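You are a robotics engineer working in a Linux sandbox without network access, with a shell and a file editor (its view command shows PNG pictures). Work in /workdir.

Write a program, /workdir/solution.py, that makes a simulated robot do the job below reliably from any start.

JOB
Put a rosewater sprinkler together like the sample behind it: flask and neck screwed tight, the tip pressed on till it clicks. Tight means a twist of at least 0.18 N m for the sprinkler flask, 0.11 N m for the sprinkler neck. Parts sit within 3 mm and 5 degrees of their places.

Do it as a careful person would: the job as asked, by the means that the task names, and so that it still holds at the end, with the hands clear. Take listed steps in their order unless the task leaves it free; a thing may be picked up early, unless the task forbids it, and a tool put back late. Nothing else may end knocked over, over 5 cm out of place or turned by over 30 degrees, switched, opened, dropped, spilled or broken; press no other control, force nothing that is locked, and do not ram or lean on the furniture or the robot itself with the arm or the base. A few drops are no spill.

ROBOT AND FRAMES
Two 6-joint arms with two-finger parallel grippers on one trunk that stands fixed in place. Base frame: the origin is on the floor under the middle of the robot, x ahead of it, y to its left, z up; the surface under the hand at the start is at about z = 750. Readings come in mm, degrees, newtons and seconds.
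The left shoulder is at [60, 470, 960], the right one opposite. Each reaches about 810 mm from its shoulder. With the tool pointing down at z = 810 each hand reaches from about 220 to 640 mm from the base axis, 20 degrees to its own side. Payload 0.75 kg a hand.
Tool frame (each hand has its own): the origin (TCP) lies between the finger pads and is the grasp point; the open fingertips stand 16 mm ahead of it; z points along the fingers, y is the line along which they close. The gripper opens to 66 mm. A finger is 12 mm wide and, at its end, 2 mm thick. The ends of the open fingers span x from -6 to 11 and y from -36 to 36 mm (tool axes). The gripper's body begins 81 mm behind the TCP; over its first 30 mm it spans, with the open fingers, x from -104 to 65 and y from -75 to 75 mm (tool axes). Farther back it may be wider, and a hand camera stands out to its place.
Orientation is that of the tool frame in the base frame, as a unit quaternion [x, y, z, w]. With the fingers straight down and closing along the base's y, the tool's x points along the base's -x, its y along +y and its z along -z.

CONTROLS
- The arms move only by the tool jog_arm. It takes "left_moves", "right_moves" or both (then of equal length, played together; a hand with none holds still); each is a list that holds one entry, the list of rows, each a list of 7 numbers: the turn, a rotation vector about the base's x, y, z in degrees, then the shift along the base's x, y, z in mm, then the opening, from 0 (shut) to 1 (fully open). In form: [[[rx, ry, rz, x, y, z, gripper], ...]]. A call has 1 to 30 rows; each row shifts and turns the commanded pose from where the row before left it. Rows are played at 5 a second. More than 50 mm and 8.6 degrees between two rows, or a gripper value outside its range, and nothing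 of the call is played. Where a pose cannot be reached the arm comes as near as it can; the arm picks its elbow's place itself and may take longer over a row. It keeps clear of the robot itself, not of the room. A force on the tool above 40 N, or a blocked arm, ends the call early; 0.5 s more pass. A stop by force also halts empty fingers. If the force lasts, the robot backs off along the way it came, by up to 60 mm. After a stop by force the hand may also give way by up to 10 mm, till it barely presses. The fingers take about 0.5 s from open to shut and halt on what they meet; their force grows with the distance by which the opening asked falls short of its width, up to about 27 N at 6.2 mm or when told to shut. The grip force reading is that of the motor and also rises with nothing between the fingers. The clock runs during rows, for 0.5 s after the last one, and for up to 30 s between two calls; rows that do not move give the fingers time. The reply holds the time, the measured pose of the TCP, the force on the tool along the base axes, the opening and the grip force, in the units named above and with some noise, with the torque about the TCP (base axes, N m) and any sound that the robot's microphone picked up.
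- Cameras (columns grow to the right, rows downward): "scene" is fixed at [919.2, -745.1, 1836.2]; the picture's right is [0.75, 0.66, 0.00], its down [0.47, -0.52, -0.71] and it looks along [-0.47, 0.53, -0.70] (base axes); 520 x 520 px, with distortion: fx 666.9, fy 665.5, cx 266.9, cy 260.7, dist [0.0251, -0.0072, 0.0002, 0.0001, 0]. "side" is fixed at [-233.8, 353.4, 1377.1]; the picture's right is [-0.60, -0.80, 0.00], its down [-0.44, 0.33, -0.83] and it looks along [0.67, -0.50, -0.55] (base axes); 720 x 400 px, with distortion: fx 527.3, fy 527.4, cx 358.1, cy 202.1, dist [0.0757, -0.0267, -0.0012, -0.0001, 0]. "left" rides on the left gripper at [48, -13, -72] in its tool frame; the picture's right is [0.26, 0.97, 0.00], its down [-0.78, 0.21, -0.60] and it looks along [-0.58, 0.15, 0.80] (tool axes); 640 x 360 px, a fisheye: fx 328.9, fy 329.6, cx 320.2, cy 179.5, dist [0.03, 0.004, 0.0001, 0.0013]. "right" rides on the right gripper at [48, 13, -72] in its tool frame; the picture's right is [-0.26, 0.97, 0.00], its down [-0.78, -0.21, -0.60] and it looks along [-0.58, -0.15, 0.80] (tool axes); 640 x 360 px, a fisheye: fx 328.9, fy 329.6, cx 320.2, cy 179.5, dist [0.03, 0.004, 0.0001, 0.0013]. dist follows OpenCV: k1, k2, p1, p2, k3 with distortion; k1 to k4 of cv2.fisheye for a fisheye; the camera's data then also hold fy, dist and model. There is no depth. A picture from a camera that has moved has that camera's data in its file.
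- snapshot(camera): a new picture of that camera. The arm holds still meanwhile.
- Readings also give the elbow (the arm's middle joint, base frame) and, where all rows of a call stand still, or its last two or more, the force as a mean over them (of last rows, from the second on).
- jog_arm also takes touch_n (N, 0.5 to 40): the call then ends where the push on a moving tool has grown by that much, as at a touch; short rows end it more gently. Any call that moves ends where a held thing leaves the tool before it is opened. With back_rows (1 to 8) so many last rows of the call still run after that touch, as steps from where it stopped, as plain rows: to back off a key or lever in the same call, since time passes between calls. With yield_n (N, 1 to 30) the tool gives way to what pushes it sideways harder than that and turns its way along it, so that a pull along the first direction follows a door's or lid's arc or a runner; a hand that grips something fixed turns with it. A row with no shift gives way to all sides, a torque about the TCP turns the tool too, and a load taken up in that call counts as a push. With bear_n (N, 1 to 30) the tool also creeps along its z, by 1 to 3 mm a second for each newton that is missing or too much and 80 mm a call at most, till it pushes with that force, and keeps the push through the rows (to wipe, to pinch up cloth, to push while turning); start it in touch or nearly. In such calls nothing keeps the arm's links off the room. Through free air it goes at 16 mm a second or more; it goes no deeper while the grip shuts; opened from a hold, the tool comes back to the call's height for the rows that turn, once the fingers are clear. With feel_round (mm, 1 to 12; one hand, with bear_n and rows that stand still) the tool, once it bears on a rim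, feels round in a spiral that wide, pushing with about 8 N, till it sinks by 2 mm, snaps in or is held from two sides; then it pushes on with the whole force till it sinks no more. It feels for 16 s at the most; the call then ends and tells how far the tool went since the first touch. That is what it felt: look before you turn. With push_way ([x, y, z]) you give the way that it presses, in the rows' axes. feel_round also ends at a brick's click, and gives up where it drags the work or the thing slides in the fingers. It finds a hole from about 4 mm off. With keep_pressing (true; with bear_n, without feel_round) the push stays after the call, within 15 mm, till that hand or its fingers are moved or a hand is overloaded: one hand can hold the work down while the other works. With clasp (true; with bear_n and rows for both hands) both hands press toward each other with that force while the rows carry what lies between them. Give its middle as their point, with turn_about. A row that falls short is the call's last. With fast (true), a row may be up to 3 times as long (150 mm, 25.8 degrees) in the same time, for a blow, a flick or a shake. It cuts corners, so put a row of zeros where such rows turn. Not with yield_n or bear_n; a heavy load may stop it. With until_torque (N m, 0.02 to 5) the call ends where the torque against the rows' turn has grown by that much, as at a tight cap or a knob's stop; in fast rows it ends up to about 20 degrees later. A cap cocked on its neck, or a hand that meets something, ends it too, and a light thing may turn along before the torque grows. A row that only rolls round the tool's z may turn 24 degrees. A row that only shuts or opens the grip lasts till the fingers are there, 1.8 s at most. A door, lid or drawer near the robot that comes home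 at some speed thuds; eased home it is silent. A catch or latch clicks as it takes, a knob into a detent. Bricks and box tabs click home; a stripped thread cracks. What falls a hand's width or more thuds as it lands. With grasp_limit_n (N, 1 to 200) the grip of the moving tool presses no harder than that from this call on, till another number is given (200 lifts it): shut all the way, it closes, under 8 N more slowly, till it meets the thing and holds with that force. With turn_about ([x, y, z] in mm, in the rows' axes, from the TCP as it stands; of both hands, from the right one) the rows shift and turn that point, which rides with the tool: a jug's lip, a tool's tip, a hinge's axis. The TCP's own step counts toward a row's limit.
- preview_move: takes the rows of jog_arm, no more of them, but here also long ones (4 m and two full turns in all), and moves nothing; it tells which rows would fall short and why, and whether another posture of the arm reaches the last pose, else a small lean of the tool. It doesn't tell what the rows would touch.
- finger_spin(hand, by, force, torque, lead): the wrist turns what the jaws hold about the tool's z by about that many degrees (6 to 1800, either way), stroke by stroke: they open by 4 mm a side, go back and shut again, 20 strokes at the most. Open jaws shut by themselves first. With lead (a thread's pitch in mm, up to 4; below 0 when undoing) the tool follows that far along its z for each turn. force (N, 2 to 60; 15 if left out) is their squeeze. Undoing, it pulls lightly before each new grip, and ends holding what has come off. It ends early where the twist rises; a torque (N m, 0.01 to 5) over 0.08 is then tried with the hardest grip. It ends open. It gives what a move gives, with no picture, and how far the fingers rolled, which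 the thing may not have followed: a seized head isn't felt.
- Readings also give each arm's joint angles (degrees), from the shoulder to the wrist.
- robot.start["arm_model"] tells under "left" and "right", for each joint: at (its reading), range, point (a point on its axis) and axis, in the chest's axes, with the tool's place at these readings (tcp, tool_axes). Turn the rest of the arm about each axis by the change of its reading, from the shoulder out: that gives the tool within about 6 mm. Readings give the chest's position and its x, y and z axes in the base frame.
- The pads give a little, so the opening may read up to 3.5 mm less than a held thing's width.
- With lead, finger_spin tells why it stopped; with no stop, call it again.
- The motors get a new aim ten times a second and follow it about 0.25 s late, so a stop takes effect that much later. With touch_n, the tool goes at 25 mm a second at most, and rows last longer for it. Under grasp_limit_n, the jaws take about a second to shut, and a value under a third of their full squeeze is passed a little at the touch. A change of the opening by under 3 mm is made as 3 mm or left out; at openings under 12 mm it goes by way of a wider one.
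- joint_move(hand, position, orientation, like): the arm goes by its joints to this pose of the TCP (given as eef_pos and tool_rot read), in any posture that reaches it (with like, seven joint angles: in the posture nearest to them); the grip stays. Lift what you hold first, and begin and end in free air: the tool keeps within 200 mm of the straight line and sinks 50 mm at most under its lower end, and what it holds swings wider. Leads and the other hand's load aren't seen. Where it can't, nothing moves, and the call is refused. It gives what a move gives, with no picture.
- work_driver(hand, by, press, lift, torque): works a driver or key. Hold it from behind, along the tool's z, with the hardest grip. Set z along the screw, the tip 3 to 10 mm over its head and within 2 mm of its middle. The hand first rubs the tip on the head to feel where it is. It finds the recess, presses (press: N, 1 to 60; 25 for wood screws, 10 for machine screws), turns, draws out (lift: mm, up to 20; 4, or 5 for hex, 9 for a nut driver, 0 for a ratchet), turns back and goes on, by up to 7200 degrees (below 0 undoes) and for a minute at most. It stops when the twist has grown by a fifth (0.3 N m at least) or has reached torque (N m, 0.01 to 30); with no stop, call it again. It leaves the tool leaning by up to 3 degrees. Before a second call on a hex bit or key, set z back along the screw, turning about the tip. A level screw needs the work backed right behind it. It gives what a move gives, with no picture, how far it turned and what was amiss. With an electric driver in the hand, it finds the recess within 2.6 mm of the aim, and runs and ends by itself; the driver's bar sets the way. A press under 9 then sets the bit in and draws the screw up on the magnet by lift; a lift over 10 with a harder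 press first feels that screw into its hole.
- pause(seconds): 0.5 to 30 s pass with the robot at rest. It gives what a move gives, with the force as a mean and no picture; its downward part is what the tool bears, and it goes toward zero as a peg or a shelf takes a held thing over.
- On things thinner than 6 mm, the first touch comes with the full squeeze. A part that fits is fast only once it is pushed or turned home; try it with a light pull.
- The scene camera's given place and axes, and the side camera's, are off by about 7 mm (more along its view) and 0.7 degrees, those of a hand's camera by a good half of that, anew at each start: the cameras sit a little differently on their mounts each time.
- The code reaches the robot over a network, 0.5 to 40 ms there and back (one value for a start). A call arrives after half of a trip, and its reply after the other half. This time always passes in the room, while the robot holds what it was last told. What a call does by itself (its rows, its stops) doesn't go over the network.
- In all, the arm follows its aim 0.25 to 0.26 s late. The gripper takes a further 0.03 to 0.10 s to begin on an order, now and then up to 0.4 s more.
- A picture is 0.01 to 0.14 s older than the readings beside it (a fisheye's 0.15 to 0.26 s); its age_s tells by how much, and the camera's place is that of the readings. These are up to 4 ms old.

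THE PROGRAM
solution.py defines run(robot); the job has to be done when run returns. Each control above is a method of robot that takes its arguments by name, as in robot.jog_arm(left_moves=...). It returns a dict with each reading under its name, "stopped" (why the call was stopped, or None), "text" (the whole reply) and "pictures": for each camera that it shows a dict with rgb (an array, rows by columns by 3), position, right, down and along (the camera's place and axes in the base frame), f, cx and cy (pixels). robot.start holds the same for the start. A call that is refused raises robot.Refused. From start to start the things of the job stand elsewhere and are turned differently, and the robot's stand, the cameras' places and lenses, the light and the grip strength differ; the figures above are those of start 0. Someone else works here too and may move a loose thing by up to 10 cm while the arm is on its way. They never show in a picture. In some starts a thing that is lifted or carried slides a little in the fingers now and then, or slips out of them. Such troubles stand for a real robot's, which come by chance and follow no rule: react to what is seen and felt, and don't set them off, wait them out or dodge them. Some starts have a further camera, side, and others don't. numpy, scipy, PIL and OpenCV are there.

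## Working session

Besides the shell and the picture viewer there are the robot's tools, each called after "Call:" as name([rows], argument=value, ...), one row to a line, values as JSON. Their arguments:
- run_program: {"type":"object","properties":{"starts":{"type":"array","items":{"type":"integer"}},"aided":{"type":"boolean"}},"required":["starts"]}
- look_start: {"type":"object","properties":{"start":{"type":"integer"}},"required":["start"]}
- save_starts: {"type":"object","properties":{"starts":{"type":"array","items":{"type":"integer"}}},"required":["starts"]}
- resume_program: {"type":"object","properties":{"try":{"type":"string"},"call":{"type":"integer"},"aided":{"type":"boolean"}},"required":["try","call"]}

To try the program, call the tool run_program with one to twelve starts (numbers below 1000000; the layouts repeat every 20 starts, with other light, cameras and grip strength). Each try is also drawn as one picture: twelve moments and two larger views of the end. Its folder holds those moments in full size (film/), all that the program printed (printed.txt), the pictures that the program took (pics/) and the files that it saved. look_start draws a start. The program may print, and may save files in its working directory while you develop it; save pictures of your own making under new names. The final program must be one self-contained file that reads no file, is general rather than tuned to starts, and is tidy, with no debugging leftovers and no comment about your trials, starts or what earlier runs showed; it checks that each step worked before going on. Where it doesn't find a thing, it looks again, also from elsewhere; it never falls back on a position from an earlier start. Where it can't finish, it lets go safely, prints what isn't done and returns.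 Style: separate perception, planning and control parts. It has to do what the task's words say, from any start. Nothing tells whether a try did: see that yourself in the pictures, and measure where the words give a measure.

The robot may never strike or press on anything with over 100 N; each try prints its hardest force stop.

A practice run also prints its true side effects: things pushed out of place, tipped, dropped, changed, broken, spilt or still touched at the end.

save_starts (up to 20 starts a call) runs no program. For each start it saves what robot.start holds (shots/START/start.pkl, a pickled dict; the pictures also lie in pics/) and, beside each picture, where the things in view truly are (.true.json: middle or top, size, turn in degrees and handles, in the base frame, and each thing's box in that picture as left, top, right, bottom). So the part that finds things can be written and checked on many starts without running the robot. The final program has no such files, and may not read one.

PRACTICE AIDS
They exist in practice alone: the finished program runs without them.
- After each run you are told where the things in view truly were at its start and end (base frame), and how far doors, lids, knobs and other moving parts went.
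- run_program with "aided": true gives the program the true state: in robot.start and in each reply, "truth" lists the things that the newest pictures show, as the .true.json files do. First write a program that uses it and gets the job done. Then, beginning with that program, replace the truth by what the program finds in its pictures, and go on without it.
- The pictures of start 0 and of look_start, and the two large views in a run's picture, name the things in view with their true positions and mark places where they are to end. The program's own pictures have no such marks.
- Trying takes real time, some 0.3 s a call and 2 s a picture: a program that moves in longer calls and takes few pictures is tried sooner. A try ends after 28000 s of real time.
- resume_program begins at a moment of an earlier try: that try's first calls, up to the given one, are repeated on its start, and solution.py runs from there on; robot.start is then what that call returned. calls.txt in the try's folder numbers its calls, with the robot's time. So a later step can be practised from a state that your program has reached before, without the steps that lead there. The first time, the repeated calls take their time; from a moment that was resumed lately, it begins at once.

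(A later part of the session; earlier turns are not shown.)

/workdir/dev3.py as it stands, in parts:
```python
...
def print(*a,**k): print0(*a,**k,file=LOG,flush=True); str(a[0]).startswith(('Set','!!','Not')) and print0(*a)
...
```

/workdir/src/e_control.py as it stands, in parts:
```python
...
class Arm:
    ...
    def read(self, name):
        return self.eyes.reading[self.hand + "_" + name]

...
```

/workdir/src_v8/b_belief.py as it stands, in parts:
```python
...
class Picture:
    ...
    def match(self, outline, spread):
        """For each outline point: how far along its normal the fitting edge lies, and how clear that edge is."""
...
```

```bash
cd /workdir && awk '/== take flask/{f=1} f' runs/070_start8/dev.txt | grep -v 'head pan' | cut -c1-200 | sed -n 1,140p
```

```text
== take flask [413.16 -66.68 809.94] #102
  look 34 #107 l flas:0.38 samp:0.32 fing:0.60 
  look 35 #109 l smal:0.55 coll:0.24 flas:0.31 samp:0.27 fing:0.64 
  look 36 #111 l smal:0.54 coll:0.23 flas:0.30 samp:0.29 fing:0.63 
  look 37 #114 l smal:0.52 coll:0.20 flas:0.20 samp:0.30 fing:0.57  hold [15.6   0.63 34.3 ] [-27.06  -0.23]
  look 38 #117 l smal:0.59 coll:0.24 flas:0.25 samp:0.26 fing:0.65  hold [16.18  0.01 34.7 ] [-26.51   0.01]
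== put_on left flask #117
  look 39 #123 l flas:0.19 long:0.48 bead:0.59 fing:0.69  hold [16.21  0.09 34.82] [-26.65   0.  ]
  look 40 #124 r flas:0.48 samp:0.16 foot:0.36 long:0.41 neck:0.40 bead:0.42 tip:0.33 fing:0.65 
     flask #124 rel [ 0.21  0.18 96.  ] tilt 0.3 z 884.3 roll -4.2 lag -0.2 F [-4.2, 6.3, -1.4] Tz 0.0 gap 56.5 T y34 t0 z846 fy71
  look 41 #126 l flas:0.19 foot:0.42 bead:0.61 fing:0.68  hold [16.15  0.08 34.77] [-26.51   0.  ]
  look 42 #127 r flas:0.46 foot:0.35 long:0.39 neck:0.41 bead:0.43 tip:0.28 fing:0.64 
     flask #127 rel [ 1.77 -1.78 83.5 ] tilt 0.4 z 871.8 roll -4.2 lag -0.1 F [1.0, -1.0, 1.2] Tz 0.02 gap 56.5 T y34 t0 z833 fy71
  look 43 #129 l flas:0.18 foot:0.40 bead:0.61 fing:0.68  hold [16.15  0.07 34.75] [-26.49   0.01]
  look 44 #130 r flas:0.51 foot:0.37 long:0.42 neck:0.43 bead:0.43 tip:0.34 fing:0.64 
     flask #130 rel [ 1.16 -1.34 74.73] tilt 0.7 z 863.0 roll -4.2 lag -0.0 F [0.8, -1.0, 0.1] Tz 0.01 gap 56.5 T y34 t0 z824 fy71
     flask #135 rel [ 1.52 -1.5  66.21] tilt 0.5 z 854.5 roll -4.2 lag 0.1 F [0.9, -2.0, 3.3] Tz 0.01 gap 56.5 T y34 t0 z817 fy71
     flask #136 rel [ 2.05 -2.11 65.99] tilt 0.7 z 854.3 roll -4.2 lag 0.1 F [4.5, -5.3, 5.0] Tz -0.03 gap 56.6 T y34 t1 z816 fy71
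     flask #137 rel [ 1.97 -2.13 66.  ] tilt 0.7 z 854.3 roll -4.2 lag 0.1 F [2.1, -3.6, 6.7] Tz 0.01 gap 56.6 T y34 t1 z816 fy71
  look 45 #138 l flas:0.17 foot:0.39 bead:0.63 fing:0.69  hold [16.61  0.33 35.3 ] [-27.43  -0.18]
  look 46 #139 r flas:0.47 foot:0.35 long:0.42 neck:0.40 bead:0.41 tip:0.28 fing:0.64 
     flask #139 rel [ 1.98 -2.73 66.06] tilt 0.3 z 855.0 roll -4.2 lag 0.1 F [2.1, -3.6, 6.7] Tz 0.01 gap 56.6 T y34 t1 z816 fy71
  look 47 #141 l flas:0.18 foot:0.46 bead:0.64 fing:0.70  hold [17.17  0.41 35.22] [-28.42  -0.07]
  look 48 #142 r flas:0.22 foot:0.38 long:0.43 neck:0.40 bead:0.43 tip:0.28 fing:0.66 
     flask #142 rel [ 1.67 -2.03 77.94] tilt 1.5 z 867.1 roll -4.3 lag 0.1 F [0.6, -0.9, -7.1] Tz 0.02 gap 56.5 T y34 t1 z830 fy71
  look 49 #144 l flas:0.17 foot:0.42 bead:0.63 fing:0.70  hold [17.34  0.37 35.09] [-28.69  -0.02]
  look 50 #145 r flas:0.33 foot:0.36 long:0.43 neck:0.41 bead:0.45 tip:0.25 fing:0.64 
     flask #145 rel [ 0.05 -1.   76.6 ] tilt 0.5 z 865.7 roll -4.3 lag 0.2 F [8.9, -14.3, -5.3] Tz -0.03 gap 56.5 T y34 t1 z827 fy71
  look 51 #147 l flas:0.18 foot:0.41 bead:0.64 fing:0.71  hold [17.44  0.35 35.  ] [-28.82   0.  ]
  look 52 #148 r flas:0.29 foot:0.34 long:0.41 neck:0.41 bead:0.43 tip:0.26 fing:0.61 
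     flask #148 rel [-0.33 -0.47 72.8 ] tilt 0.3 z 861.9 roll -4.2 lag 0.1 F [7.2, -10.2, -5.4] Tz 0.03 gap 56.5 T y34 t1 z824 fy71
     flask #152 rel [ 0.14 -0.75 66.3 ] tilt 0.3 z 855.3 roll -4.3 lag -0.0 F [-0.5, -1.7, 1.4] Tz -0.04 gap 56.5 T y34 t1 z817 fy71
     flask #153 rel [ 0.02 -0.38 65.22] tilt 0.2 z 854.3 roll -4.3 lag 0.2 F [-0.2, 1.8, 2.7] Tz 0.01 gap 56.5 T y34 t1 z816 fy71
     flask #154 rel [ 0.15 -0.44 65.21] tilt 0.2 z 854.3 roll -4.2 lag 0.1 F [-2.4, 2.9, 4.2] Tz -0.03 gap 56.5 T y34 t1 z816 fy71
  look 53 #155 l flas:0.20 foot:0.36 bead:0.61 fing:0.69  hold [17.89  0.34 34.84] [-29.51   0.05]
  look 54 #156 r flas:0.43 foot:0.37 long:0.42 neck:0.41 bead:0.47 tip:0.32 fing:0.61 
     flask #156 rel [-0.27 -1.21 66.03] tilt 0.5 z 855.1 roll -4.2 lag 0.1 F [-2.4, 2.9, 4.2] Tz -0.03 gap 56.5 T y34 t1 z816 fy71
  look 55 #158 l flas:0.20 foot:0.39 bead:0.61 fing:0.70  hold [18.2   0.17 34.57] [-30.19   0.29]
  look 56 #159 r flas:0.18 foot:0.35 long:0.41 neck:0.40 bead:0.46 tip:0.32 fing:0.64 
     flask #159 rel [-0.72 -0.87 80.17] tilt 1.7 z 869.2 roll -4.3 lag -0.0 F [0.9, -2.5, -7.8] Tz -0.03 gap 56.5 T y34 t1 z832 fy71
  look 57 #161 l flas:0.21 bead:0.60 fing:0.71  hold [18.27  0.16 34.5 ] [-30.28   0.3 ]
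  look 58 #162 r flas:0.27 foot:0.36 long:0.42 neck:0.41 bead:0.43 tip:0.33 fing:0.62 
     flask #162 rel [-0.44 -1.12 79.61] tilt 0.3 z 868.6 roll -4.1 lag 0.2 F [9.1, -12.9, -4.4] Tz -0.02 gap 56.5 T y34 t2 z830 fy71
  look 59 #164 l flas:0.21 long:0.47 bead:0.57 fing:0.69  hold [18.3   0.16 34.47] [-30.29   0.3 ]
  look 60 #165 r flas:0.44 foot:0.34 long:0.39 neck:0.38 bead:0.43 tip:0.29 fing:0.61 
     flask #165 rel [ 0.49 -1.56 79.43] tilt 0.4 z 868.4 roll -4.0 lag 0.2 F [0.7, -2.3, 0.1] Tz 0.02 gap 56.5 T y34 t3 z828 fy71
     flask #168 rel [ 0.74 -0.54 65.54] tilt 0.3 z 854.5 roll -3.9 lag 0.4 F [-0.6, -0.2, 3.2] Tz 0.01 gap 56.5 T y34 t3 z816 fy71
     flask #169 rel [ 0.91 -0.65 65.53] tilt 0.3 z 854.5 roll -3.8 lag 0.3 F [-0.6, 1.8, 3.9] Tz 0.03 gap 56.5 T y34 t3 z816 fy71
     flask #170 rel [ 1.05 -0.86 65.43] tilt 0.4 z 854.4 roll -3.7 lag 0.1 F [1.6, -0.9, 5.1] Tz 0.02 gap 56.5 T y34 t3 z816 fy71
  look 61 #171 l flas:0.19 bead:0.60 fing:0.71  hold [18.66  0.2  34.25] [-30.79   0.27]
  look 62 #172 r flas:0.40 foot:0.35 long:0.39 neck:0.37 bead:0.45 tip:0.26 fing:0.59 
     flask #172 rel [ 0.97 -1.4  66.34] tilt 0.1 z 855.3 roll -3.7 lag 0.1 F [1.6, -0.9, 5.1] Tz 0.02 gap 56.5 T y34 t3 z816 fy71
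  look 63 #174 l flas:0.20 bead:0.59 fing:0.71  hold [18.92  0.23 34.11] [-31.17   0.29]
  look 64 #175 r flas:0.16 foot:0.36 long:0.41 neck:0.39 bead:0.45 tip:0.29 fing:0.63 
     flask #175 rel [ 0.2  -0.23 77.4 ] tilt 0.9 z 866.4 roll -3.7 lag 0.1 F [2.0, -2.0, -6.7] Tz 0.01 gap 56.5 T y34 t2 z830 fy71
  look 65 #177 l flas:0.21 bead:0.57 fing:0.71  hold [18.96  0.2  34.08] [-31.26   0.31]
  look 66 #178 r flas:0.34 foot:0.34 long:0.40 neck:0.38 bead:0.42 tip:0.28 fing:0.61 
     flask #178 rel [-0.12  0.17 77.57] tilt 0.3 z 866.5 roll -3.7 lag 0.1 F [8.6, -12.3, -4.4] Tz -0.02 gap 56.5 T y34 t3 z827 fy71
  look 67 #180 l flas:0.22 bead:0.56 fing:0.71  hold [18.97  0.2  34.07] [-31.28   0.31]
  look 68 #181 r flas:0.43 foot:0.32 long:0.41 neck:0.39 bead:0.42 tip:0.27 fing:0.61 
     flask #181 rel [ 0.21 -0.65 75.88] tilt 0.3 z 864.8 roll -3.7 lag 0.1 F [1.9, -2.4, 0.8] Tz 0.01 gap 56.5 T y34 t3 z824 fy71
     flask #183 rel [ 0.62 -1.36 65.74] tilt 0.5 z 854.7 roll -3.5 lag -0.0 F [1.1, -1.1, 3.2] Tz 0.04 gap 56.5 T y34 t4 z816 fy71
     flask #184 rel [ 0.29 -0.91 65.73] tilt 0.3 z 854.7 roll -3.8 lag 0.2 F [-3.4, 5.2, 2.5] Tz -0.03 gap 56.5 T y34 t3 z816 fy71
     flask #185 rel [ 0.34 -0.75 65.63] tilt 0.2 z 854.6 roll -3.8 lag 0.4 F [-2.8, 4.2, 3.4] Tz 0.01 gap 56.5 T y34 t3 z816 fy71
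  look 69 #186 l flas:0.21 bead:0.59 fing:0.71  hold [19.01  0.13 34.06] [-31.41   0.39]
  look 70 #187 r flas:0.41 foot:0.35 long:0.39 neck:0.40 bead:0.40 tip:0.29 fing:0.59 
     flask #187 rel [ 0.22 -1.75 66.35] tilt 0.3 z 855.3 roll -3.8 lag 0.4 F [-2.8, 4.2, 3.4] Tz 0.01 gap 56.5 T y34 t3 z816 fy71
  look 71 #189 l flas:0.24 long:0.45 bead:0.58 fing:0.70  hold [19.04  0.03 34.06] [-31.55   0.49]
  look 72 #190 r flas:0.20 foot:0.35 long:0.40 neck:0.39 bead:0.40 tip:0.30 fing:0.62 
     flask #190 rel [-0.38 -1.09 77.54] tilt 0.6 z 866.5 roll -3.7 lag -0.0 F [0.0, -1.7, -8.4] Tz 0.0 gap 56.5 T y34 t3 z828 fy71
  look 73 #192 l flas:0.25 long:0.46 bead:0.57 fing:0.70  hold [19.07  0.02 34.02] [-31.59   0.5 ]
  look 74 #193 r flas:0.26 foot:0.34 long:0.40 neck:0.40 bead:0.40 tip:0.29 fing:0.61 
     flask #193 rel [-0.31 -0.87 78.36] tilt 0.3 z 867.3 roll -3.7 lag 0.4 F [7.3, -11.2, -5.4] Tz 0.02 gap 56.5 T y34 t3 z828 fy71
  look 75 #195 l flas:0.25 long:0.53 bead:0.56 fing:0.71  hold [19.06  0.03 34.02] [-31.57   0.49]
  look 76 #196 r flas:0.40 foot:0.33 long:0.40 neck:0.39 bead:0.39 tip:0.31 fing:0.60 
     flask #196 rel [ 0.72 -0.84 76.65] tilt 0.3 z 865.6 roll -3.6 lag 0.4 F [0.5, 0.4, -0.6] Tz 0.02 gap 56.5 T y34 t4 z825 fy71
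     flask #201 rel [ 0.62 -1.11 64.97] tilt 0.2 z 853.9 roll -3.5 lag 0.4 F [1.4, -0.9, 0.5] Tz -0.02 gap 55.8 T y38 t4 z815 fy71
     flask #202 rel [ 0.76 -1.01 64.57] tilt 0.2 z 853.5 roll -3.5 lag 0.4 F [-1.9, 2.9, 2.6] Tz 0.07 gap 55.8 T y38 t4 z815 fy71
     flask #203 rel [-0.22  0.23 59.8 ] tilt 0.2 z 848.7 roll -3.1 lag -0.0 F [0.6, -2.3, 1.0] Tz 0.01 gap 55.8 T y38 t3 z810 fy71
  look 77 #204 l flas:0.24 foot:0.27 bead:0.52 fing:0.73  hold [19.64  0.88 32.41] [-30.66  -0.82]
  look 78 #205 r flas:0.41 foot:0.37 long:0.40 neck:0.39 bead:0.41 tip:0.30 fing:0.58 
     flask #205 rel [-0.15  0.59 61.4 ] tilt 1.8 z 849.3 roll -3.1 lag -0.0 F [0.6, -2.3, 1.0] Tz 0.01 gap 55.8 T y38 t3 z809 fy71
  look 79 #207 l flas:0.23 bead:0.56 fing:0.72  hold [19.94  0.97 32.26] [-31.04  -0.82]
  look 80 #208 r flas:0.21 foot:0.35 long:0.39 neck:0.37 bead:0.42 tip:0.28 fing:0.61 
     flask #208 rel [-0.24  1.3  78.25] tilt 1.4 z 866.2 roll -3.1 lag 0.0 F [0.3, -0.5, -7.7] Tz -0.01 gap 55.8 T y38 t3 z828 fy71
  look 81 #210 l flas:0.26 long:0.50 bead:0.59 fing:0.71  hold [19.97  0.95 32.23] [-31.09  -0.81]
  look 82 #211 r flas:0.41 foot:0.34 long:0.40 neck:0.37 bead:0.42 tip:0.27 fing:0.62 
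     flask #211 rel [ 0.27 -0.06 81.8 ] tilt 0.2 z 869.8 roll -4.5 lag -0.4 F [-5.7, 8.7, -0.2] Tz 0.03 gap 55.8 T y38 t3 z831 fy71
  look 83 #213 l flas:0.23 bead:0.57 fing:0.71  hold [19.99  0.95 32.21] [-31.12  -0.81]
  look 84 #214 r flas:0.45 foot:0.34 long:0.38 neck:0.39 bead:0.41 tip:0.28 fing:0.60 
     flask #214 rel [ 0.26 -1.25 75.86] tilt 0.2 z 863.8 roll -4.7 lag -0.4 F [0.1, 0.8, 0.7] Tz -0.05 gap 55.8 T y38 t3 z824 fy71
     flask #216 rel [ 0.94 -2.05 66.03] tilt 0.4 z 854.0 roll -5.6 lag 0.4 F [1.3, -0.7, 3.8] Tz -0.05 gap 55.8 T y37 t3 z816 fy71
     flask #217 rel [ 1.27 -2.6  66.  ] tilt 0.6 z 854.0 roll -5.3 lag 0.3 F [5.7, -8.5, 1.4] Tz -0.03 gap 55.8 T y37 t3 z816 fy71
     flask #218 rel [ 1.5  -2.47 65.99] tilt 0.6 z 853.9 roll -5.6 lag 0.6 F [1.2, -2.5, 6.4] Tz -0.04 gap 55.8 T y37 t3 z816 fy71
  look 85 #219 l flas:0.22 bead:0.60 fing:0.72  hold [20.03  1.   32.  ] [-31.14  -0.89]
  look 86 #220 r flas:0.43 foot:0.37 long:0.41 neck:0.40 bead:0.42 tip:0.31 fing:0.62 
     flask #220 rel [ 1.31 -3.56 66.92] tilt 0.8 z 854.7 roll -5.6 lag 0.6 F [1.2, -2.5, 6.4] Tz -0.04 gap 55.8 T y38 t3 z816 fy71
  look 87 #222 l flas:0.25 long:0.47 bead:0.58 fing:0.72  hold [20.2   0.91 31.86] [-31.41  -0.8 ]
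  look 88 #223 r flas:0.30 foot:0.34 long:0.41 neck:0.40 bead:0.43 tip:0.31 fing:0.64 
     flask #223 rel [ 0.93 -3.86 78.82] tilt 0.1 z 866.6 roll -6.0 lag 0.5 F [2.6, -2.9, -7.7] Tz 0.02 gap 55.8 T y37 t2 z829 fy71
  look 89 #225 l flas:0.22 bead:0.56 fing:0.71  hold [20.2   0.89 31.85] [-31.43  -0.77]
  look 90 #226 r flas:0.37 foot:0.33 long:0.37 neck:0.39 bead:0.40 tip:0.27 fing:0.60 
     flask #226 rel [ 0.55 -1.   76.99] tilt 0.1 z 864.8 roll -5.1 lag 0.1 F [8.4, -13.7, -4.3] Tz 0.0 gap 55.8 T y38 t2 z827 fy71
  look 91 #228 l flas:0.23 long:0.46 bead:0.56 fing:0.71  hold [20.2   0.88 31.85] [-31.43  -0.77]
  look 92 #229 r flas:0.44 foot:0.34 long:0.41 neck:0.40 bead:0.44 tip:0.31 fing:0.62 
     flask #229 rel [ 1.19 -1.85 76.64] tilt 0.5 z 864.4 roll -5.1 lag 0.1 F [6.1, -8.8, -3.5] Tz 0.0 gap 55.8 T y38 t3 z826 fy71
     flask #232 rel [ 0.72 -0.56 66.28] tilt 0.3 z 854.0 roll -5.2 lag 0.3 F [-1.0, 3.3, 3.4] Tz 0.0 gap 55.8 T y37 t3 z816 fy71
     flask #233 rel [ 0.72 -0.65 66.18] tilt 0.3 z 853.9 roll -5.2 lag 0.3 F [-1.9, 3.2, 2.9] Tz 0.01 gap 55.8 T y37 t2 z816 fy71
     flask #234 rel [ 0.69 -0.52 66.19] tilt 0.2 z 854.0 roll -5.2 lag 0.3 F [-2.7, 6.3, 4.3] Tz 0.03 gap 55.8 T y38 t2 z816 fy71
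  look 93 #235 l flas:0.20 bead:0.59 fing:0.71  hold [20.17  0.93 31.81] [-31.31  -0.8 ]
  look 94 #236 r flas:0.42 foot:0.34 long:0.38 neck:0.41 bead:0.43 tip:0.31 fing:0.59 
     flask #236 rel [ 0.68 -1.44 66.76] tilt 0.5 z 854.5 roll -5.2 lag 0.3 F [-2.7, 6.3, 4.3] Tz 0.03 gap 55.8 T y38 t2 z816 fy71
  look 95 #238 l flas:0.24 bead:0.57 fing:0.72  hold [20.12  0.81 31.85] [-31.46  -0.71]
  look 96 #239 r flas:0.22 foot:0.33 long:0.40 neck:0.42 bead:0.42 tip:0.28 fing:0.62 
     flask #239 rel [-0.06 -0.93 77.86] tilt 0.4 z 865.6 roll -5.2 lag 0.2 F [1.1, -1.4, -7.1] Tz -0.02 gap 55.8 T y37 t2 z829 fy71
  look 97 #241 l flas:0.25 long:0.49 bead:0.56 fing:0.71  hold [20.12  0.8  31.84] [-31.42  -0.71]
  look 98 #242 r flas:0.45 foot:0.34 long:0.41 neck:0.39 bead:0.43 tip:0.31 fing:0.63 
     flask #242 rel [ 0.12 -1.04 79.87] tilt 0.1 z 867.6 roll -5.2 lag 0.5 F [8.0, -11.8, -4.4] Tz 0.04 gap 55.8 T y37 t2 z829 fy71
  look 99 #244 l flas:0.23 long:0.45 bead:0.56 fing:0.71  hold [20.12  0.81 31.84] [-31.41  -0.71]
  look 100 #245 r flas:0.46 foot:0.34 long:0.40 neck:0.38 bead:0.44 tip:0.29 fing:0.62 
     flask #245 rel [ 0.73 -1.73 76.99] tilt 0.4 z 864.7 roll -5.2 lag 0.6 F [1.4, -1.6, 1.1] Tz -0.01 gap 55.8 T y38 t2 z825 fy71
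     flask #247 rel [ 0.93 -1.   66.2 ] tilt 0.4 z 853.9 roll -5.2 lag 0.8 F [-4.8, 7.3, 2.7] Tz -0.03 gap 55.8 T y38 t3 z816 fy71
     flask #248 rel [ 0.25 -0.17 66.05] tilt 0.0 z 853.8 roll -5.2 lag 0.8 F [-3.8, 6.5, 2.0] Tz 0.0 gap 55.8 T y38 t2 z816 fy71
     flask #249 rel [ 0.5  -0.25 65.97] tilt 0.1 z 853.7 roll -5.2 lag 0.7 F [-2.8, 6.4, 5.6] Tz -0.03 gap 55.8 T y38 t2 z816 fy71
  look 101 #250 l flas:0.21 bead:0.60 fing:0.72  hold [20.16  0.93 31.69] [-31.38  -0.83]
  look 102 #251 r flas:0.42 foot:0.35 long:0.40 neck:0.43 bead:0.44 tip:0.33 fing:0.60 
     flask #251 rel [ 0.57 -1.19 66.74] tilt 0.3 z 854.3 roll -5.2 lag 0.7 F [-2.8, 6.4, 5.6] Tz -0.03 gap 55.8 T y38 t2 z816 fy71
  look 103 #253 l flas:0.24 bead:0.58 fing:0.72  hold [20.1  0.8 31.7] [-31.48  -0.72]
  look 104 #254 r flas:0.33 foot:0.35 long:0.40 neck:0.40 bead:0.43 tip:0.31 fing:0.62 
     flask #254 rel [-0.35  0.14 76.9 ] tilt 0.8 z 864.5 roll -5.1 lag 0.5 F [2.0, -0.4, -7.5] Tz 0.0 gap 55.8 T y37 t1 z828 fy71
  look 105 #256 l flas:0.23 bead:0.56 fing:0.71  hold [20.    0.83 31.76] [-31.32  -0.76]
  look 106 #257 r flas:0.45 foot:0.33 long:0.38 neck:0.42 bead:0.42 tip:0.27 fing:0.60 
     flask #257 rel [-0.06  0.67 76.56] tilt 0.2 z 864.1 roll -4.6 lag 0.2 F [8.6, -13.4, -5.3] Tz 0.0 gap 55.8 T y38 t2 z826 fy71
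  look 107 #259 l flas:0.24 bead:0.57 fing:0.71  hold [19.99  0.83 31.76] [-31.29  -0.77]
  look 108 #260 r flas:0.33 foot:0.33 long:0.39 neck:0.40 bead:0.43 tip:0.26 fing:0.60 
     flask #260 rel [ 0.33 -0.17 76.61] tilt 0.2 z 864.2 roll -4.6 lag -0.2 F [1.4, -1.3, 0.2] Tz 0.01 gap 55.8 T y38 t2 z824 fy71
     flask #263 rel [ 0.71 -1.4  66.07] tilt 0.4 z 853.7 roll -5.3 lag 0.6 F [0.8, 0.6, 4.0] Tz 0.01 gap 55.8 T y37 t2 z816 fy71
     flask #264 rel [ 0.59 -1.25 66.07] tilt 0.3 z 853.6 roll -5.3 lag 0.6 F [-2.0, 2.9, 2.3] Tz -0.01 gap 55.8 T y38 t2 z816 fy71
     flask #265 rel [ 0.33 -0.85 65.96] tilt 0.2 z 853.5 roll -5.3 lag 0.6 F [-2.1, 4.1, 3.6] Tz 0.03 gap 55.8 T y38 t2 z816 fy71
  look 109 #266 l flas:0.22 bead:0.60 fing:0.72  hold [20.11  0.94 31.66] [-31.32  -0.85]
```

```bash
cd /workdir && sed -n 1,260p src/d_planning.py
```

```text
# ======================================================================== planning

def tool_axes(heading, tilt=0.0, roll=0.0):
    """The tool pointing down, then leaning so that it points toward the heading, then rolled about its own z."""
    return turn(UP * heading) @ turn([0, -tilt, 0]) @ np.diag([-1.0, 1.0, -1.0]) @ turn(UP * roll)


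def grasp_pose(grip, frame, axes):
    """The tool's pose, with these axes, for a grip on a part that has this frame."""
    return pose(outward(frame, grip.height * UP) - axes @ grip.seat, axes)


def holding_pose(hold, bottom, axes):
    """The tool's pose, with about these axes, in which a part held so stands upright with its bottom at a point."""
    axes = rotation_onto(axes @ hold[:3, 2], UP) @ axes
    return pose(bottom - axes @ hold[:3, 3], axes)


def backed_off(tool, distance):
    """A pose moved as nearly upward as it can be without its fingers moving across their gap."""
    return shifted(tool, distance * unit(UP - tool[2, 1] * tool[:3, 1]))


def footing(part, hold):
    """The frame (tool axes) of the ground on which a part, held so, can be set most upright without the gripper touching it."""
    shape, axis = SHAPES[part], hold[:3, 2]
    for lean in np.arange(0, angle_between(axis, -UP) + 1, 2.0):
        level = pose(rotation=rotation_onto(UP, turn(unit(np.cross(axis, -UP)) * lean) @ axis))
        points = inward(level, outward(hold, shape.rings))
        ground = level @ pose([*points.mean((0, 1))[:2], points[..., 2].min()])
        level_fingers = abs(ground[1, 2]) < 0.25 and angle_between(ground[:3, 2], -UP) < 50
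        if level_fingers and Gripper.lowest(Gripper.BODY, inverse(ground)) > Board.felt_z + 9:
            break
    return ground


def approach_gap(grip):
    return min(OPENING, grip.width + 24)


# A part in the fingers: its shape, and its pose in the tool's axes.
Load = namedtuple("Load", "shape hold")


class Gripper:
    """Boxes (low corner, high corner) around a gripper, in its tool's axes."""
    BODY = np.array([[[30, -35, -111], [70, 35, -62]], [[-104, -75, -140], [65, 75, -81]],
                     [[-55, -55, -240], [55, 55, -140]]], float)
    FINGER = np.array([[[-7, 0, 0], [12, 9, 17]], [[-14, 0, -20], [16, 18, 0]],
                       [[-23, 0, -45], [22, 32, -20]], [[-32, 0, -81], [30, 42, -45]]], float)
    FINGERTIP = np.array([6.0, 0.0, 16.5])

    @classmethod
    def fingers(cls, gap):
        one = cls.FINGER + [0, gap / 2, 0]
        return np.concatenate([one, np.sort(one * [1, -1, 1], axis=1)])

    @classmethod
    def front(cls, tool, gap, load):
        """The fingers and their load, if any, each as boxes with the pose of their axes."""
        return [(cls.fingers(gap), tool), *([(load.shape.boxes, tool @ load.hold)] if load else [])]

    @staticmethod
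    def distance(boxes, tool, points):
        """From the nearest point to the nearest box; below zero by how deep it lies inside."""
        if not len(points):
            return np.inf
        beyond = np.abs(inward(tool, points)[:, None] - boxes.mean(1)) - (boxes[:, 1] - boxes[:, 0]) / 2
        return float((np.linalg.norm(np.maximum(beyond, 0), axis=2) + np.minimum(beyond.max(2), 0)).min())

    @staticmethod
    def lowest(boxes, tool):
        return float(tool[2, 3] + np.minimum(boxes[:, 0] * tool[2, :3], boxes[:, 1] * tool[2, :3]).sum(1).min())


Gripper.SKIN = np.vstack([low + np.array(list(product(np.linspace(0, 1, count), repeat=3))) * (high - low)
                          for boxes, count in ((Gripper.BODY, 5), (Gripper.fingers(OPENING), 3)) for low, high in boxes])


class Room:
    """What a hand has to keep clear of: the known things, and whatever may stand around the work area."""
    FENCE_DISTANCE, FENCE_HEIGHT = 68.0, 215.0
    FENCE_WAYS = np.array([turn(UP * angle)[:2, 0] for angle in range(-100, 101, 10)]).T
    SAFE = 1.0

    def __init__(self, belief, area, hands):
        self.points = {name: outward(belief.pose(name), body.shape.skin)
                       for name, body in belief.bodies.items() if belief.carrier(name) in (None, *hands)}
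        self.points.update({hand: outward(belief.pose(hand), Gripper.SKIN) for hand in hands})
        self.fence = (area @ self.FENCE_WAYS).max(0) + self.FENCE_DISTANCE if len(area) else np.inf

    def clearance(self, tool, gap, load=None, touching=()):
        """The fingers and their load may come close to the things that they are to touch; the rest may not."""
        front = Gripper.front(tool, gap, load)
        others = np.vstack([points for name, points in self.points.items() if name not in touching])
        lowest = min(Gripper.lowest(*piece) for piece in [(Gripper.BODY, tool), *([] if touching else front)])
        return min((outward(tool, Gripper.SKIN)[:, ::2] - [TRUNK_FRONT, TRUNK_TOP]).max(1).min(),
                   Gripper.distance(Gripper.BODY, tool, np.vstack(list(self.points.values()))),
                   *(Gripper.distance(*piece, others) for piece in front),
                   lowest - TABLE_Z - Board.felt_z)

    def risk(self, tool):
        """Zero for a gripper well within the fence around the work area or well over it; grows as it goes beyond."""
        points = outward(tool, Gripper.SKIN)
        beyond = np.minimum((points[:, :2] @ self.FENCE_WAYS - self.fence).max(1), TABLE_Z + self.FENCE_HEIGHT - points[:, 2])
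        return max(0.0, beyond.max() + 15) / 12

    def greatest_risk(self, point):
        """The risk that may be run to work at a point: a little more than an upright gripper runs there."""
        return 3.0 + max(0.0, (point[:2] @ self.FENCE_WAYS - self.fence).max() + 75) / 12


class Planner:
    """Chooses places, grips, views and ways. Poses are true ones; postures are joint angles as they will read."""
    UPRIGHT_REACH = 548.0
    EASY_ELBOW = 58.0
    TILTS = (0, 12, *(side * tilt for tilt in (20, 28, 36, 44, 52, 62, 75, 90, 105, 120, 135, 150, 165) for side in (1, -1)))
    LEAST_CLEARANCE = 6.0
    OVERVIEWS = ((400, 150, 0, 30), (420, 0, 10, 30), (380, 290, 0, 15), (540, 120, 20, 20), (300, 60, 0, 30))
    CLOSE_VIEWS = ((320, 15, 35), (290, 0, -35), (260, 25, 0))
    NEAR_VIEWS = ((15, (70, 40)), (15, (0, 20, -20)), (15, (-70, -40)), (-15, (0, 60, -60)))

    def __init__(self, belief):
        self.belief = belief
        self.area, self.table_edge = np.zeros((0, 2)), np.inf

    def mark_area(self):
        """The table is sure to be there between the places where the boards and the foot have stood."""
        belief = self.belief
        rim = [belief.position("foot")[:2] + SHAPES["foot"].radius * turn(UP * a)[:2, 0] for a in range(0, 360, 30)]
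        corners = [outward(belief.pose(name), np.c_[SHAPES[name].corners, np.zeros(4)])[:, :2] for name in BOARDS]
        self.area = cv2.convexHull(np.vstack([self.area, rim, *corners]).astype(np.float32))[:, 0]

    def room(self, *hands):
        """The room as it stands, with these hands in it."""
        return Room(self.belief, self.area, hands)

    def heading(self, hand, point):
        return bearing(point - self.belief.chains[hand].shoulder)

    def reach(self, hand, point):
        return np.linalg.norm((point - self.belief.chains[hand].shoulder)[..., :2], axis=-1)

    def nearer_hand(self, point):
        return min(HANDS, key=lambda hand: self.reach(hand, point))

    # ---------------------------------------------------------------- postures

    def _guess(self, hand, goal):
        """A rough posture for a pose: the arm turned toward the wrist, and the wrist turned as the pose has it."""
        chain = self.belief.chains[hand]
        joints = np.array([self.heading(hand, goal[:3, 3] - 200 * goal[:3, 2]), 25, 75, 0, 0, 0.0])
        straight = chain.forward(joints)[:3, :3]
        first, bend, last = Rotation.from_matrix(straight.T @ goal[:3, :3]).as_euler("ZYZ", degrees=True)
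        return joints + [0, 0, 0, -first, bend, -last]

    def posture(self, hand, goal, seed=None, spare=1.0):
        """The posture for a pose, or None where the arm would be stretched, at a limit or near a singular place."""
        chain = self.belief.chains[hand]
        joints = chain.solve(goal, self._guess(hand, goal) if seed is None else seed)
        if joints is None:
            return None
        joints = joints - self.belief.joint_error(hand, joints - self.belief.joint_error(hand, joints))
        low = np.maximum(chain.limits[:, 0] + 3, [-175, -175, 24 + 14 * spare, -165, 8 + 12 * spare, -175])
        high = np.minimum(chain.limits[:, 1] - 3, [175, 175, 175, 165, 175, 175])
        return joints if (joints > low).all() and (joints < high).all() else None

    def pose_at(self, hand, joints):
        return self.belief.chains[hand].forward(joints + self.belief.joint_error(hand, joints))

    def line(self, hand, joints, goal, step):
        """Postures along the straight way from a posture to a pose, or None."""
        path = [joints]
        for tool in between(self.pose_at(hand, joints), goal, step, 5):
            path.append(self.posture(hand, tool, path[-1], spare=0.0))
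            if path[-1] is None:
                return None
        return path[1:]

    def level_way(self, hand, goal, gap, load):
        """Postures, close together, that lead toward a pose without rising, as far as there is room to pass and to rise."""
        start, room, path = self.belief.pose(hand), self.room(OTHER[hand]), [self.belief.joints[hand]]
        riskiest = max(room.SAFE, room.risk(start), room.risk(goal)) + 0.1
        for tool in between(start, pose([*goal[:2, 3], start[2, 3]], goal[:3, :3]), 6, 5):
            joints = self.posture(hand, tool, path[-1], spare=0.7)
            clear = room.clearance(tool, gap, load) > 9 and room.clearance(shifted(tool, 30 * UP), gap, load) > 20
            if joints is None or not clear or room.risk(tool) > riskiest or np.linalg.norm((goal - tool)[:2, 3]) < 55:
                break
            path.append(joints)
        return path[1:]

    def above(self, hand, tool, height):
        """The pose at a height straight over another, leaning outward as far as it takes to reach there."""
        across = turn(UP * self.heading(hand, tool[:3, 3]))[:, 1]
        for lean in range(0, 41, 5):
            top = pose([*tool[:2, 3], height], turn(-lean * across) @ tool[:3, :3])
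            if self.posture(hand, top, spare=0.7) is not None:
                break
        return top

    def _raised(self, hand, joints, height):
        tool = self.pose_at(hand, joints)
        return [] if tool[2, 3] > height - 5 else self.line(hand, joints, self.above(hand, tool, height), 22)

    def route(self, hand, goal, gap, load=None):
        """Postures that lead up, across (in a swing, or else straight) and down to a pose, just high enough to stay clear."""
        start, end, room = self.belief.joints[hand], self.posture(hand, goal, spare=0.5), self.room(OTHER[hand])
        if end is None:
            return None
        heights = [self.pose_at(hand, joints)[2, 3] for joints in (start, end)]
        for swing, height in product((True, False), np.arange(min(heights), 1140, 20)):
            up, down = self._raised(hand, start, height), self._raised(hand, end, height)
            if up is None or down is None:
                continue
            first, last = ([start, *up][-1], [end, *down][-1])
            count = int(np.abs((last - first) * [1, 1, 1, 0.7, 0.7, 0.4]).sum() / 4) + 3
            across = np.linspace(first, last, count)[1:] if swing else self.line(hand, first, self.pose_at(hand, last), 25)
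            if across is None:
                continue
            tools = [self.pose_at(hand, joints) for joints in (first, *across)]
            risks = np.array([room.risk(tool) for tool in tools])
            valley = np.maximum(np.minimum.accumulate(risks), np.minimum.accumulate(risks[::-1])[::-1])
            if (risks <= np.maximum(valley + 0.1, room.SAFE)).all() and min(room.clearance(tool, gap, load) for tool in tools) > 14:
                return [*up, *across, *[end, *down][-2::-1]]
        return None

    # ---------------------------------------------------------------- grips

    def _strain(self, hand, tool, rise, room, gap, touching):
        """The cost of working at a pose and of coming straight down to it from so much higher; endless if it can't be."""
        risk = room.risk(tool)
        joints = self.posture(hand, tool) if risk < room.greatest_risk(tool[:3, 3]) else None
        if joints is None or self.posture(hand, backed_off(tool, rise), joints) is None:
            return np.inf
        clearance = min(room.clearance(backed_off(tool, share * rise), gap, None, touching) for share in (0, 0.5, 1))
        if clearance < self.LEAST_CLEARANCE:
            return np.inf
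        return (max(0.0, 18 - clearance) / 5 + risk + max(0.0, self.EASY_ELBOW - joints[2]) / 12
                + abs(joints[3]) / 60 + abs(joints[5]) / 120 + 3 * abs(tool[2, 1]))

    @staticmethod
    def _best_axes(heading, tilt, judge):
        """The cost and the axes of the cheapest of the tool's poses that a judge makes of axes all around a heading, or None."""
        best = None
        for offset in sorted(range(-160, 181, 20), key=abs):
            if best and best[0] < abs(offset) / 150:
                break
            cost, tool = judge(tool_axes(heading + offset, tilt))
            if cost < (best[0] if best else np.inf):
                best = cost, tool[:3, :3]
        return best

    def grasp(self, grip, part, axes):
        """The tool's pose for a grip on a part, raised till the fingertips just touch level ground, or clear a board's edge."""
        tool = grasp_pose(grip, self.belief.pose(part), axes)
        tips = outward(tool, list(product((-5, 9), np.outer((-0.5, 0.5), (grip.width, approach_gap(grip) + 6)).ravel(), (16.5,))))
        ground = self.belief.ground(tips)
        margin = 1.0 if np.ptp(ground) else -0.5
```

```bash
cd /workdir && ls runs | sed 's/_start.*//' | sort | uniq -c | tail -30 | tr '\n' ' '; cat > t54.py <<'E'
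import sys,re,glob,numpy as np
# put_on statistics: tries per part, grip tilt, lateral miss at entry
rows=[]
for d in sorted(glob.glob('runs/0[5-9]*_start*')):
    try: L=open(d+'/dev.txt').read().split('\n')
    except: continue
    cur=None
    for l in L:
        if l.startswith('=='):
            if cur: rows.append(cur); cur=None
            if l.startswith('== put_on'): cur=dict(run=d[5:],hand=l.split()[2],part=l.split()[3],tr=[],tilt=None)
        elif cur:
            m=re.search(r'hold \[[^\]]*\] \[\s*(\S+)\s+([^\]\s]+)',l)
            if m and cur['tilt'] is None: cur['tilt']=float(m[1])
            m=re.match(r'     (\w+) #(\d+) rel \[([^\]]*)\]',l)
            if m: cur['tr'].append(np.array(m[3].split(),float))
    if cur: rows.append(cur)
for part in 'bead flask collar neck tip'.split():
    R=[r for r in rows if r['part']==part and len(r['tr'])>3]
    n=[int(round(len(r['tr'])/6.5)) for r in R]
    print(part,len(R),np.bincount(n))
    print('   ',' '.join('%s:%s%d/%d(%.1f)'%(r['run'].replace('_start','.'),r['hand'][0],r['tilt'] or 0,k,np.hypot(*r['tr'][3][:2])) for r,k in zip(R,n) if k>1))
E
python t54.py
```

```text
      1 038       8 039       6 040       1 041       1 042      10 043       1 044       1 045       1 046       1 047      10 048       1 049      10 050       1 051       1 052       1 053       1 054       1 055       6 056       6 057       3 058       3 059       8 060      10 061       1 062      10 065      10 066       3 068       8 069       7 070 bead 21 [ 0 20  1]
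    056.1:r-10/2(1.8)
flask 17 [ 0 15  0  1  0  0  0  0  0  0  1]
    056.5:l-56/3(0.8) 070.8:l-26/10(2.1)
collar 16 [ 0 15  0  1]
    070.15:l0/3(1.7)
neck 16 [ 0 13  2  1]
    070.14:r0/2(3.5) 070.15:l-27/3(2.5) 070.70:r0/2(1.9)
tip 14 [ 0 14]
    
```

```bash
cd /workdir && sed -n 260,442p src/d_planning.py; grep -n "PARTS = " -B12 -A16 src/a_geometry.py
```

```text
        margin = 1.0 if np.ptp(ground) else -0.5
        return shifted(tool, max(0.0, (ground + margin - tips[:, 2]).max()) * UP)

    def taking(self, hand, part, axis, tilt, room):
        """Cost and axes of the best way for a hand to take a part with this tilt against an axis, or None."""
        frame, grip = self.belief.pose(part), PARTS[part].carry
        lean = rotation_onto(UP, axis)
        touching = (*self.belief.stack(part), self.belief.bodies[part].parent or part)

        def judge(axes):
            tool = self.grasp(grip, part, lean @ axes)
            level = abs(tool[2, 1]) < 0.65 and angle_between(tool[:3, 2], -UP) < 46
            deep = tool[2, 3] < grasp_pose(grip, frame, lean @ axes)[2, 3] + 6
            return self._strain(hand, tool, 30, room, approach_gap(grip), touching) if level and deep else np.inf, tool

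        heading = bearing(axis) if angle_between(axis, UP) > 10 else self.heading(hand, frame[:3, 3])
        return self._best_axes(heading, tilt, judge)

    def putting(self, hand, part, hold, bottom, room, again=False):
        """Cost and axes of the best way to set a part, held so, down at a point, or None.

        A part that is to be turned over again has to be taken from the opposite side, so room for that counts as well.
        """
        rise = 25 if part == "foot" else SHAPES[PARTS[part].base].height - PARTS[part].loose + 12
        manner = rise, room, approach_gap(PARTS[part].carry), (part, *self.belief.stack("foot"))

        def judge(axes):
            tool = holding_pose(hold, bottom, axes)
            cost = self._strain(hand, tool, *manner)
            if again and cost < np.inf:
                opposite = holding_pose(hold, bottom, turn(180 * UP) @ axes)
                cost += min(6.0, *(self._strain(taker, opposite, *manner) for taker in HANDS))
            return cost, tool

        return self._best_axes(self.heading(hand, bottom), np.arctan2(-hold[0, 2], -hold[2, 2]) / DEG, judge)

    def grip(self, part, bottom=None):
        """Cost, hand and axes of the best way to take a part and, if a point is given, to put it down there; or None.

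        The fingers close across the part's axis. Just to be moved, the tip may also be taken like a ball.
        """
        best = self._grip_across(part, self.belief.pose(part)[:3, 2], bottom)
        return self._grip_across(part, UP, None) if best is None and bottom is None and part == "tip" else best

    def _grip_across(self, part, axis, bottom):
        belief, room, best, lean = self.belief, self.room(), None, angle_between(axis, UP)
        for tilt, hand in product(self.TILTS, HANDS):
            cost = abs(tilt) / (7 if bottom is None else 20) + (0.7 if tilt and PARTS[part].thread else 0.0)
            if (best and best[0] < cost) or abs(abs(tilt) - lean) > 46 or belief.held(hand):
                continue
            if bottom is not None and (abs(tilt) > 90 or self.reach(hand, bottom) > 595 + 205 * np.sin(abs(tilt) * DEG)):
                continue
            taking = self.taking(hand, part, axis, tilt, room)
            if taking and bottom is not None:
                hold = inverse(grasp_pose(PARTS[part].carry, np.eye(4), tool_axes(0, tilt)))
                putting = self.putting(hand, part, hold, bottom, room)
                taking = putting and (taking[0] + putting[0], taking[1])
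            if taking and (best is None or cost + taking[0] < best[0]):
                best = cost + taking[0], hand, taking[1]
        return best

    # ---------------------------------------------------------------- places

    def driver(self, point):
        """The hand that can best stand upright over a point to screw there, or None."""
        hand = self.nearer_hand(point)
        return hand if self.reach(hand, point) < self.UPRIGHT_REACH + 12 else None

    def _stray_distance(self, spots):
        """How far some spots are from the nearest stray part."""
        distance = np.full(spots.shape[:-1], np.inf)
        for name, share in product(self.belief.strays(), (0.15, 0.5, 0.85)):
            point = outward(self.belief.pose(name), share * SHAPES[name].height * UP)
            distance = np.minimum(distance, np.linalg.norm((spots - point)[..., :2], axis=-1) - SHAPES[name].radius)
        return distance

    def _leeway(self, spots):
        """How far a foot at these spots is from the boards and from stray parts."""
        gaps = [np.maximum(np.abs(inward(self.belief.pose(name), spots)[..., :2]) - SHAPES[name].half, 0) for name in BOARDS]
        return np.minimum(np.linalg.norm(gaps, axis=-1).min(0), self._stray_distance(spots)) - SHAPES["foot"].radius

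    def _slide_lengths(self, start, spots):
        """The lengths of the foot's straight ways to some spots; endless where something is in the way."""
        leeway = self._leeway(np.linspace(start, spots, 16))
        return np.where(leeway.min(0) >= min(8.0, leeway[0, 0] - 0.5), np.linalg.norm(spots - start, axis=1), np.inf)

    def _table_spots(self, step):
        """The foot's place and a grid of spots, and how far each lies within the known part of the table."""
        low, high = np.minimum(self.area.min(0), [self.table_edge + 10, np.inf]), self.area.max(0)
        table = cv2.convexHull(np.float32([*self.area, low, [low[0], high[1]]]))
        spots = np.vstack([self.belief.position("foot"), spots_between(low, high, step)])
        return spots, np.array([cv2.pointPolygonTest(table, (float(x), float(y)), True) for x, y, _ in spots])

    def spare_place(self, hand, part):
        """A free spot of the table, and the tool's axes, for setting a held part down as upright as may be; or None."""
        belief, room, best = self.belief, self.room(), (np.inf, None)
        hold = belief.relative(part, hand)
        ground = footing(part, hold)
        spots, inside = self._table_spots(15.0)
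        free = self._leeway(spots) + SHAPES["foot"].radius - approach_gap(PARTS[part].carry) / 2
        cost = (np.linalg.norm(spots - belief.position(part), axis=1) / 300
                + np.maximum(50 - inside, 0) / 12 + np.maximum(25 - free, 0) / 5)
        for name in set(belief.bodies) - {*BOARDS, part}:
            distance = np.linalg.norm((spots - belief.position(name))[:, :2], axis=1)
            cost += np.maximum((165 if name == "sample" else 120) - distance, 0) / 12
        cost[(inside < 10) | (free < 8) | (self.reach(hand, spots) > 700)] = np.inf
        for index in np.argsort(cost)[:100]:
            if cost[index] + 1 >= best[0]:
                break
            putting = self.putting(hand, part, ground, spots[index], room, again=angle_between(hold[:3, 2], ground[:3, 2]) > 10)
            if putting and cost[index] + putting[0] < best[0]:
                best = cost[index] + putting[0], (spots[index], putting[1])
        return best[1]

    def slide(self):
        """The foot's way, as two points, to the best free spot where a hand can screw; None if there is no such spot."""
        belief, start = self.belief, self.belief.position("foot")
        spots, inside = self._table_spots(6.0)
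        free, reaches = self._leeway(spots), [self.reach(hand, spots) for hand in HANDS]
        near, far = np.min(reaches, axis=0), np.max(reaches, axis=0)
        cost = (np.maximum(near - 515, 0) / 20 + np.maximum(far - 600, 0) / 50 + np.maximum(25 - free, 0) / 10
                + np.maximum(45 - inside, 0) / 12 + np.maximum(125 - self._stray_distance(spots), 0) / 12)
        cost[1:] += 1.0
        for name in set(belief.bodies) - {*BOARDS, *belief.stack("foot")}:
            distance = np.linalg.norm((spots - belief.position(name))[:, :2], axis=1)
            cost += np.where(distance < (165 if name == "sample" else 55), np.inf, np.maximum(125 - distance, 0) / 40)
        fits = (near < self.UPRIGHT_REACH) & (far < 700) & (inside > 20) & (free > 10) & np.isfinite(cost)
        if not fits.any():
            return None
        bends = np.vstack([start, spots[(inside > 0) & (free > 8) & (free < 30)][::7]])
        lengths = self._slide_lengths(start, bends)[:, None] + [self._slide_lengths(bend, spots[fits]) for bend in bends]
        lengths[1:] += 30
        total = cost[fits] + lengths / 300
        bend, site = np.unravel_index(total.argmin(), total.shape)
        return [bends[bend], spots[fits][site]] if np.isfinite(total.min()) else None

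    # ---------------------------------------------------------------- views

    def view(self, hand, point, distance, tilt=0.0, offset=0.0, sight=22.0):
        """The tool's pose from which its camera has a point so many degrees off the way that the fingers point."""
        axes = tool_axes(self.heading(hand, point) + offset, tilt)
        line = axes @ [-np.sin(sight * DEG), 0, np.cos(sight * DEG)]
        return pose(point - distance * line - axes @ self.belief.mounts[hand][:3, 3], axes)

    def _free(self, hand, views, room):
        """Those of some poses that a hand can get to and that are well clear of everything."""
        return (tool for tool in views if room.risk(tool) <= room.SAFE and room.clearance(tool, OPENING) > 35
                and self.posture(hand, tool) is not None and self.route(hand, tool, OPENING))

    def overviews(self, hand):
        """Poses high over the table from which a hand sees its side of it, the most telling ones first."""
        side = 1 if hand == "left" else -1
        views = [self.view(hand, np.array([x, y * side, TABLE_Z]), 400, tilt, offset * side)
                 for x, y, tilt, offset in self.OVERVIEWS]
        return list(self._free(hand, views, self.room(OTHER[hand])))

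    def close_views(self, hand, point):
        """Poses from which a hand sees the things around a point from unlike sides."""
        room, views = self.room(OTHER[hand]), []
        for distance, tilt, offset in self.CLOSE_VIEWS:
            tools = (self.view(hand, point, distance + more, tilt, offset) for more in range(0, 101, 25))
            views += islice(self._free(hand, tools, room), 1)
        return views

    def near_views(self, hand, part):
        """Poses from which a hand sees one part from unlike sides, each as near as there is room for."""
        room, views, height = self.room(OTHER[hand]), [], SHAPES[part].height
        middle = outward(self.belief.pose(part), height / 2 * UP)
        for tilt, offsets in self.NEAR_VIEWS:
            tools = (self.view(hand, middle, distance, tilt, offset)
                     for distance in np.arange(120 + height, 360, 18) for offset in offsets)
            views += islice(self._free(hand, tools, room), 1)
        return views

    def lookout(self, hand, point):
        """A pose from which a hand watches the other one work at a point, across that one's own view; or None."""
        worker, views = self.belief.pose(OTHER[hand]), []
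        for distance, tilt, offset in product((220, 260, 300, 340), (34, 26, 18, 10), range(-45, 46, 15)):
            tool = self.view(hand, point, distance, tilt, offset, sight=36.0)
            alike = abs(unit(tool[:2, 0]) @ unit(worker[:2, 0]))
            hidden = behind_trunk(outward(tool, self.belief.mounts[hand][:3, 3]), self.belief.position("foot") + 10 * UP)
            views.append((distance / 80 - tilt / 16 + abs(offset) / 90 + 2 * alike ** 2 + 0.7 * hidden, tool))
        return next(self._free(hand, (tool for _, tool in sorted(views, key=lambda view: view[0])), self.room(OTHER[hand])), None)
387-                       for radius, height in ((10.8, 24.4), (7.1, 27.0), (2.15, 28.0), (0.0, 28.0))])
388-
389-# A grip is a height over a part's bottom, the part's width there, and where between the fingers (tool axes) that height is to lie.
390-# A part has room to slide where it lies deep in the fingers; the tip lies less deep, as pressing drives it inward.
391-Grip = namedtuple("Grip", "height width seat", defaults=((0.0, 0.0, 9.5),))
392-# For a screwed part: the grip to turn it, the twist to reach (N m), and the push (N) that keeps the foot from turning along.
393-Thread = namedtuple("Thread", "grip twist push")
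394-# How much too high, and how far askew, a part may rest when it has been put on.
395-Play = namedtuple("Play", "height lean")
396-SLIDING, SCREWED, PRESSED = Play(5.0, 20.0), Play(1.5, 4.0), Play(1.5, 6.5)
397-# What a part goes onto, the height of its bottom over that of its base when merely put on and when home, the grip to carry it.
398-Part = namedtuple("Part", "base loose home carry play thread", defaults=(None, None))
399:PARTS = {
400-    "foot": Part(None, 0.0, 0.0, Grip(39.0, 24.2)),
401-    "bead": Part("foot", 42.2, 42.2, Grip(6.5, 30.2, (2.0, 0.0, 9.2)), SLIDING),
402-    "flask": Part("foot", 59.9, 56.3, Grip(35.0, 58.2, (0.0, 0.0, 3.5)), SCREWED, Thread(Grip(35.0, 58.2), 0.18, 7.0)),
403-    "collar": Part("flask", 72.5, 72.5, Grip(6.5, 40.6, (2.0, 0.0, 8.3)), SLIDING),
404-    "neck": Part("flask", 87.6, 83.5, Grip(33.0, 15.5), SCREWED, Thread(Grip(11.0, 24.2), 0.11, 2.0)),
405-    "tip": Part("neck", 96.5, 90.0, Grip(16.7, 28.2, (2.0, 0.0, 10.0)), PRESSED),
406-}
407-
408-
409-def whole_sprinkler():
410-    """The shape of all parts put together."""
411-    bottoms, profile = {None: 0.0}, []
412-    for name, part in PARTS.items():
413-        bottoms[name] = bottoms[part.base] + part.home
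414-        own = SHAPES[name].profile + [0, bottoms[name]]
415-        profile = [point for point in profile if point[1] <= own[0, 1] + 0.01 and point[0] > 5] + list(own)
```

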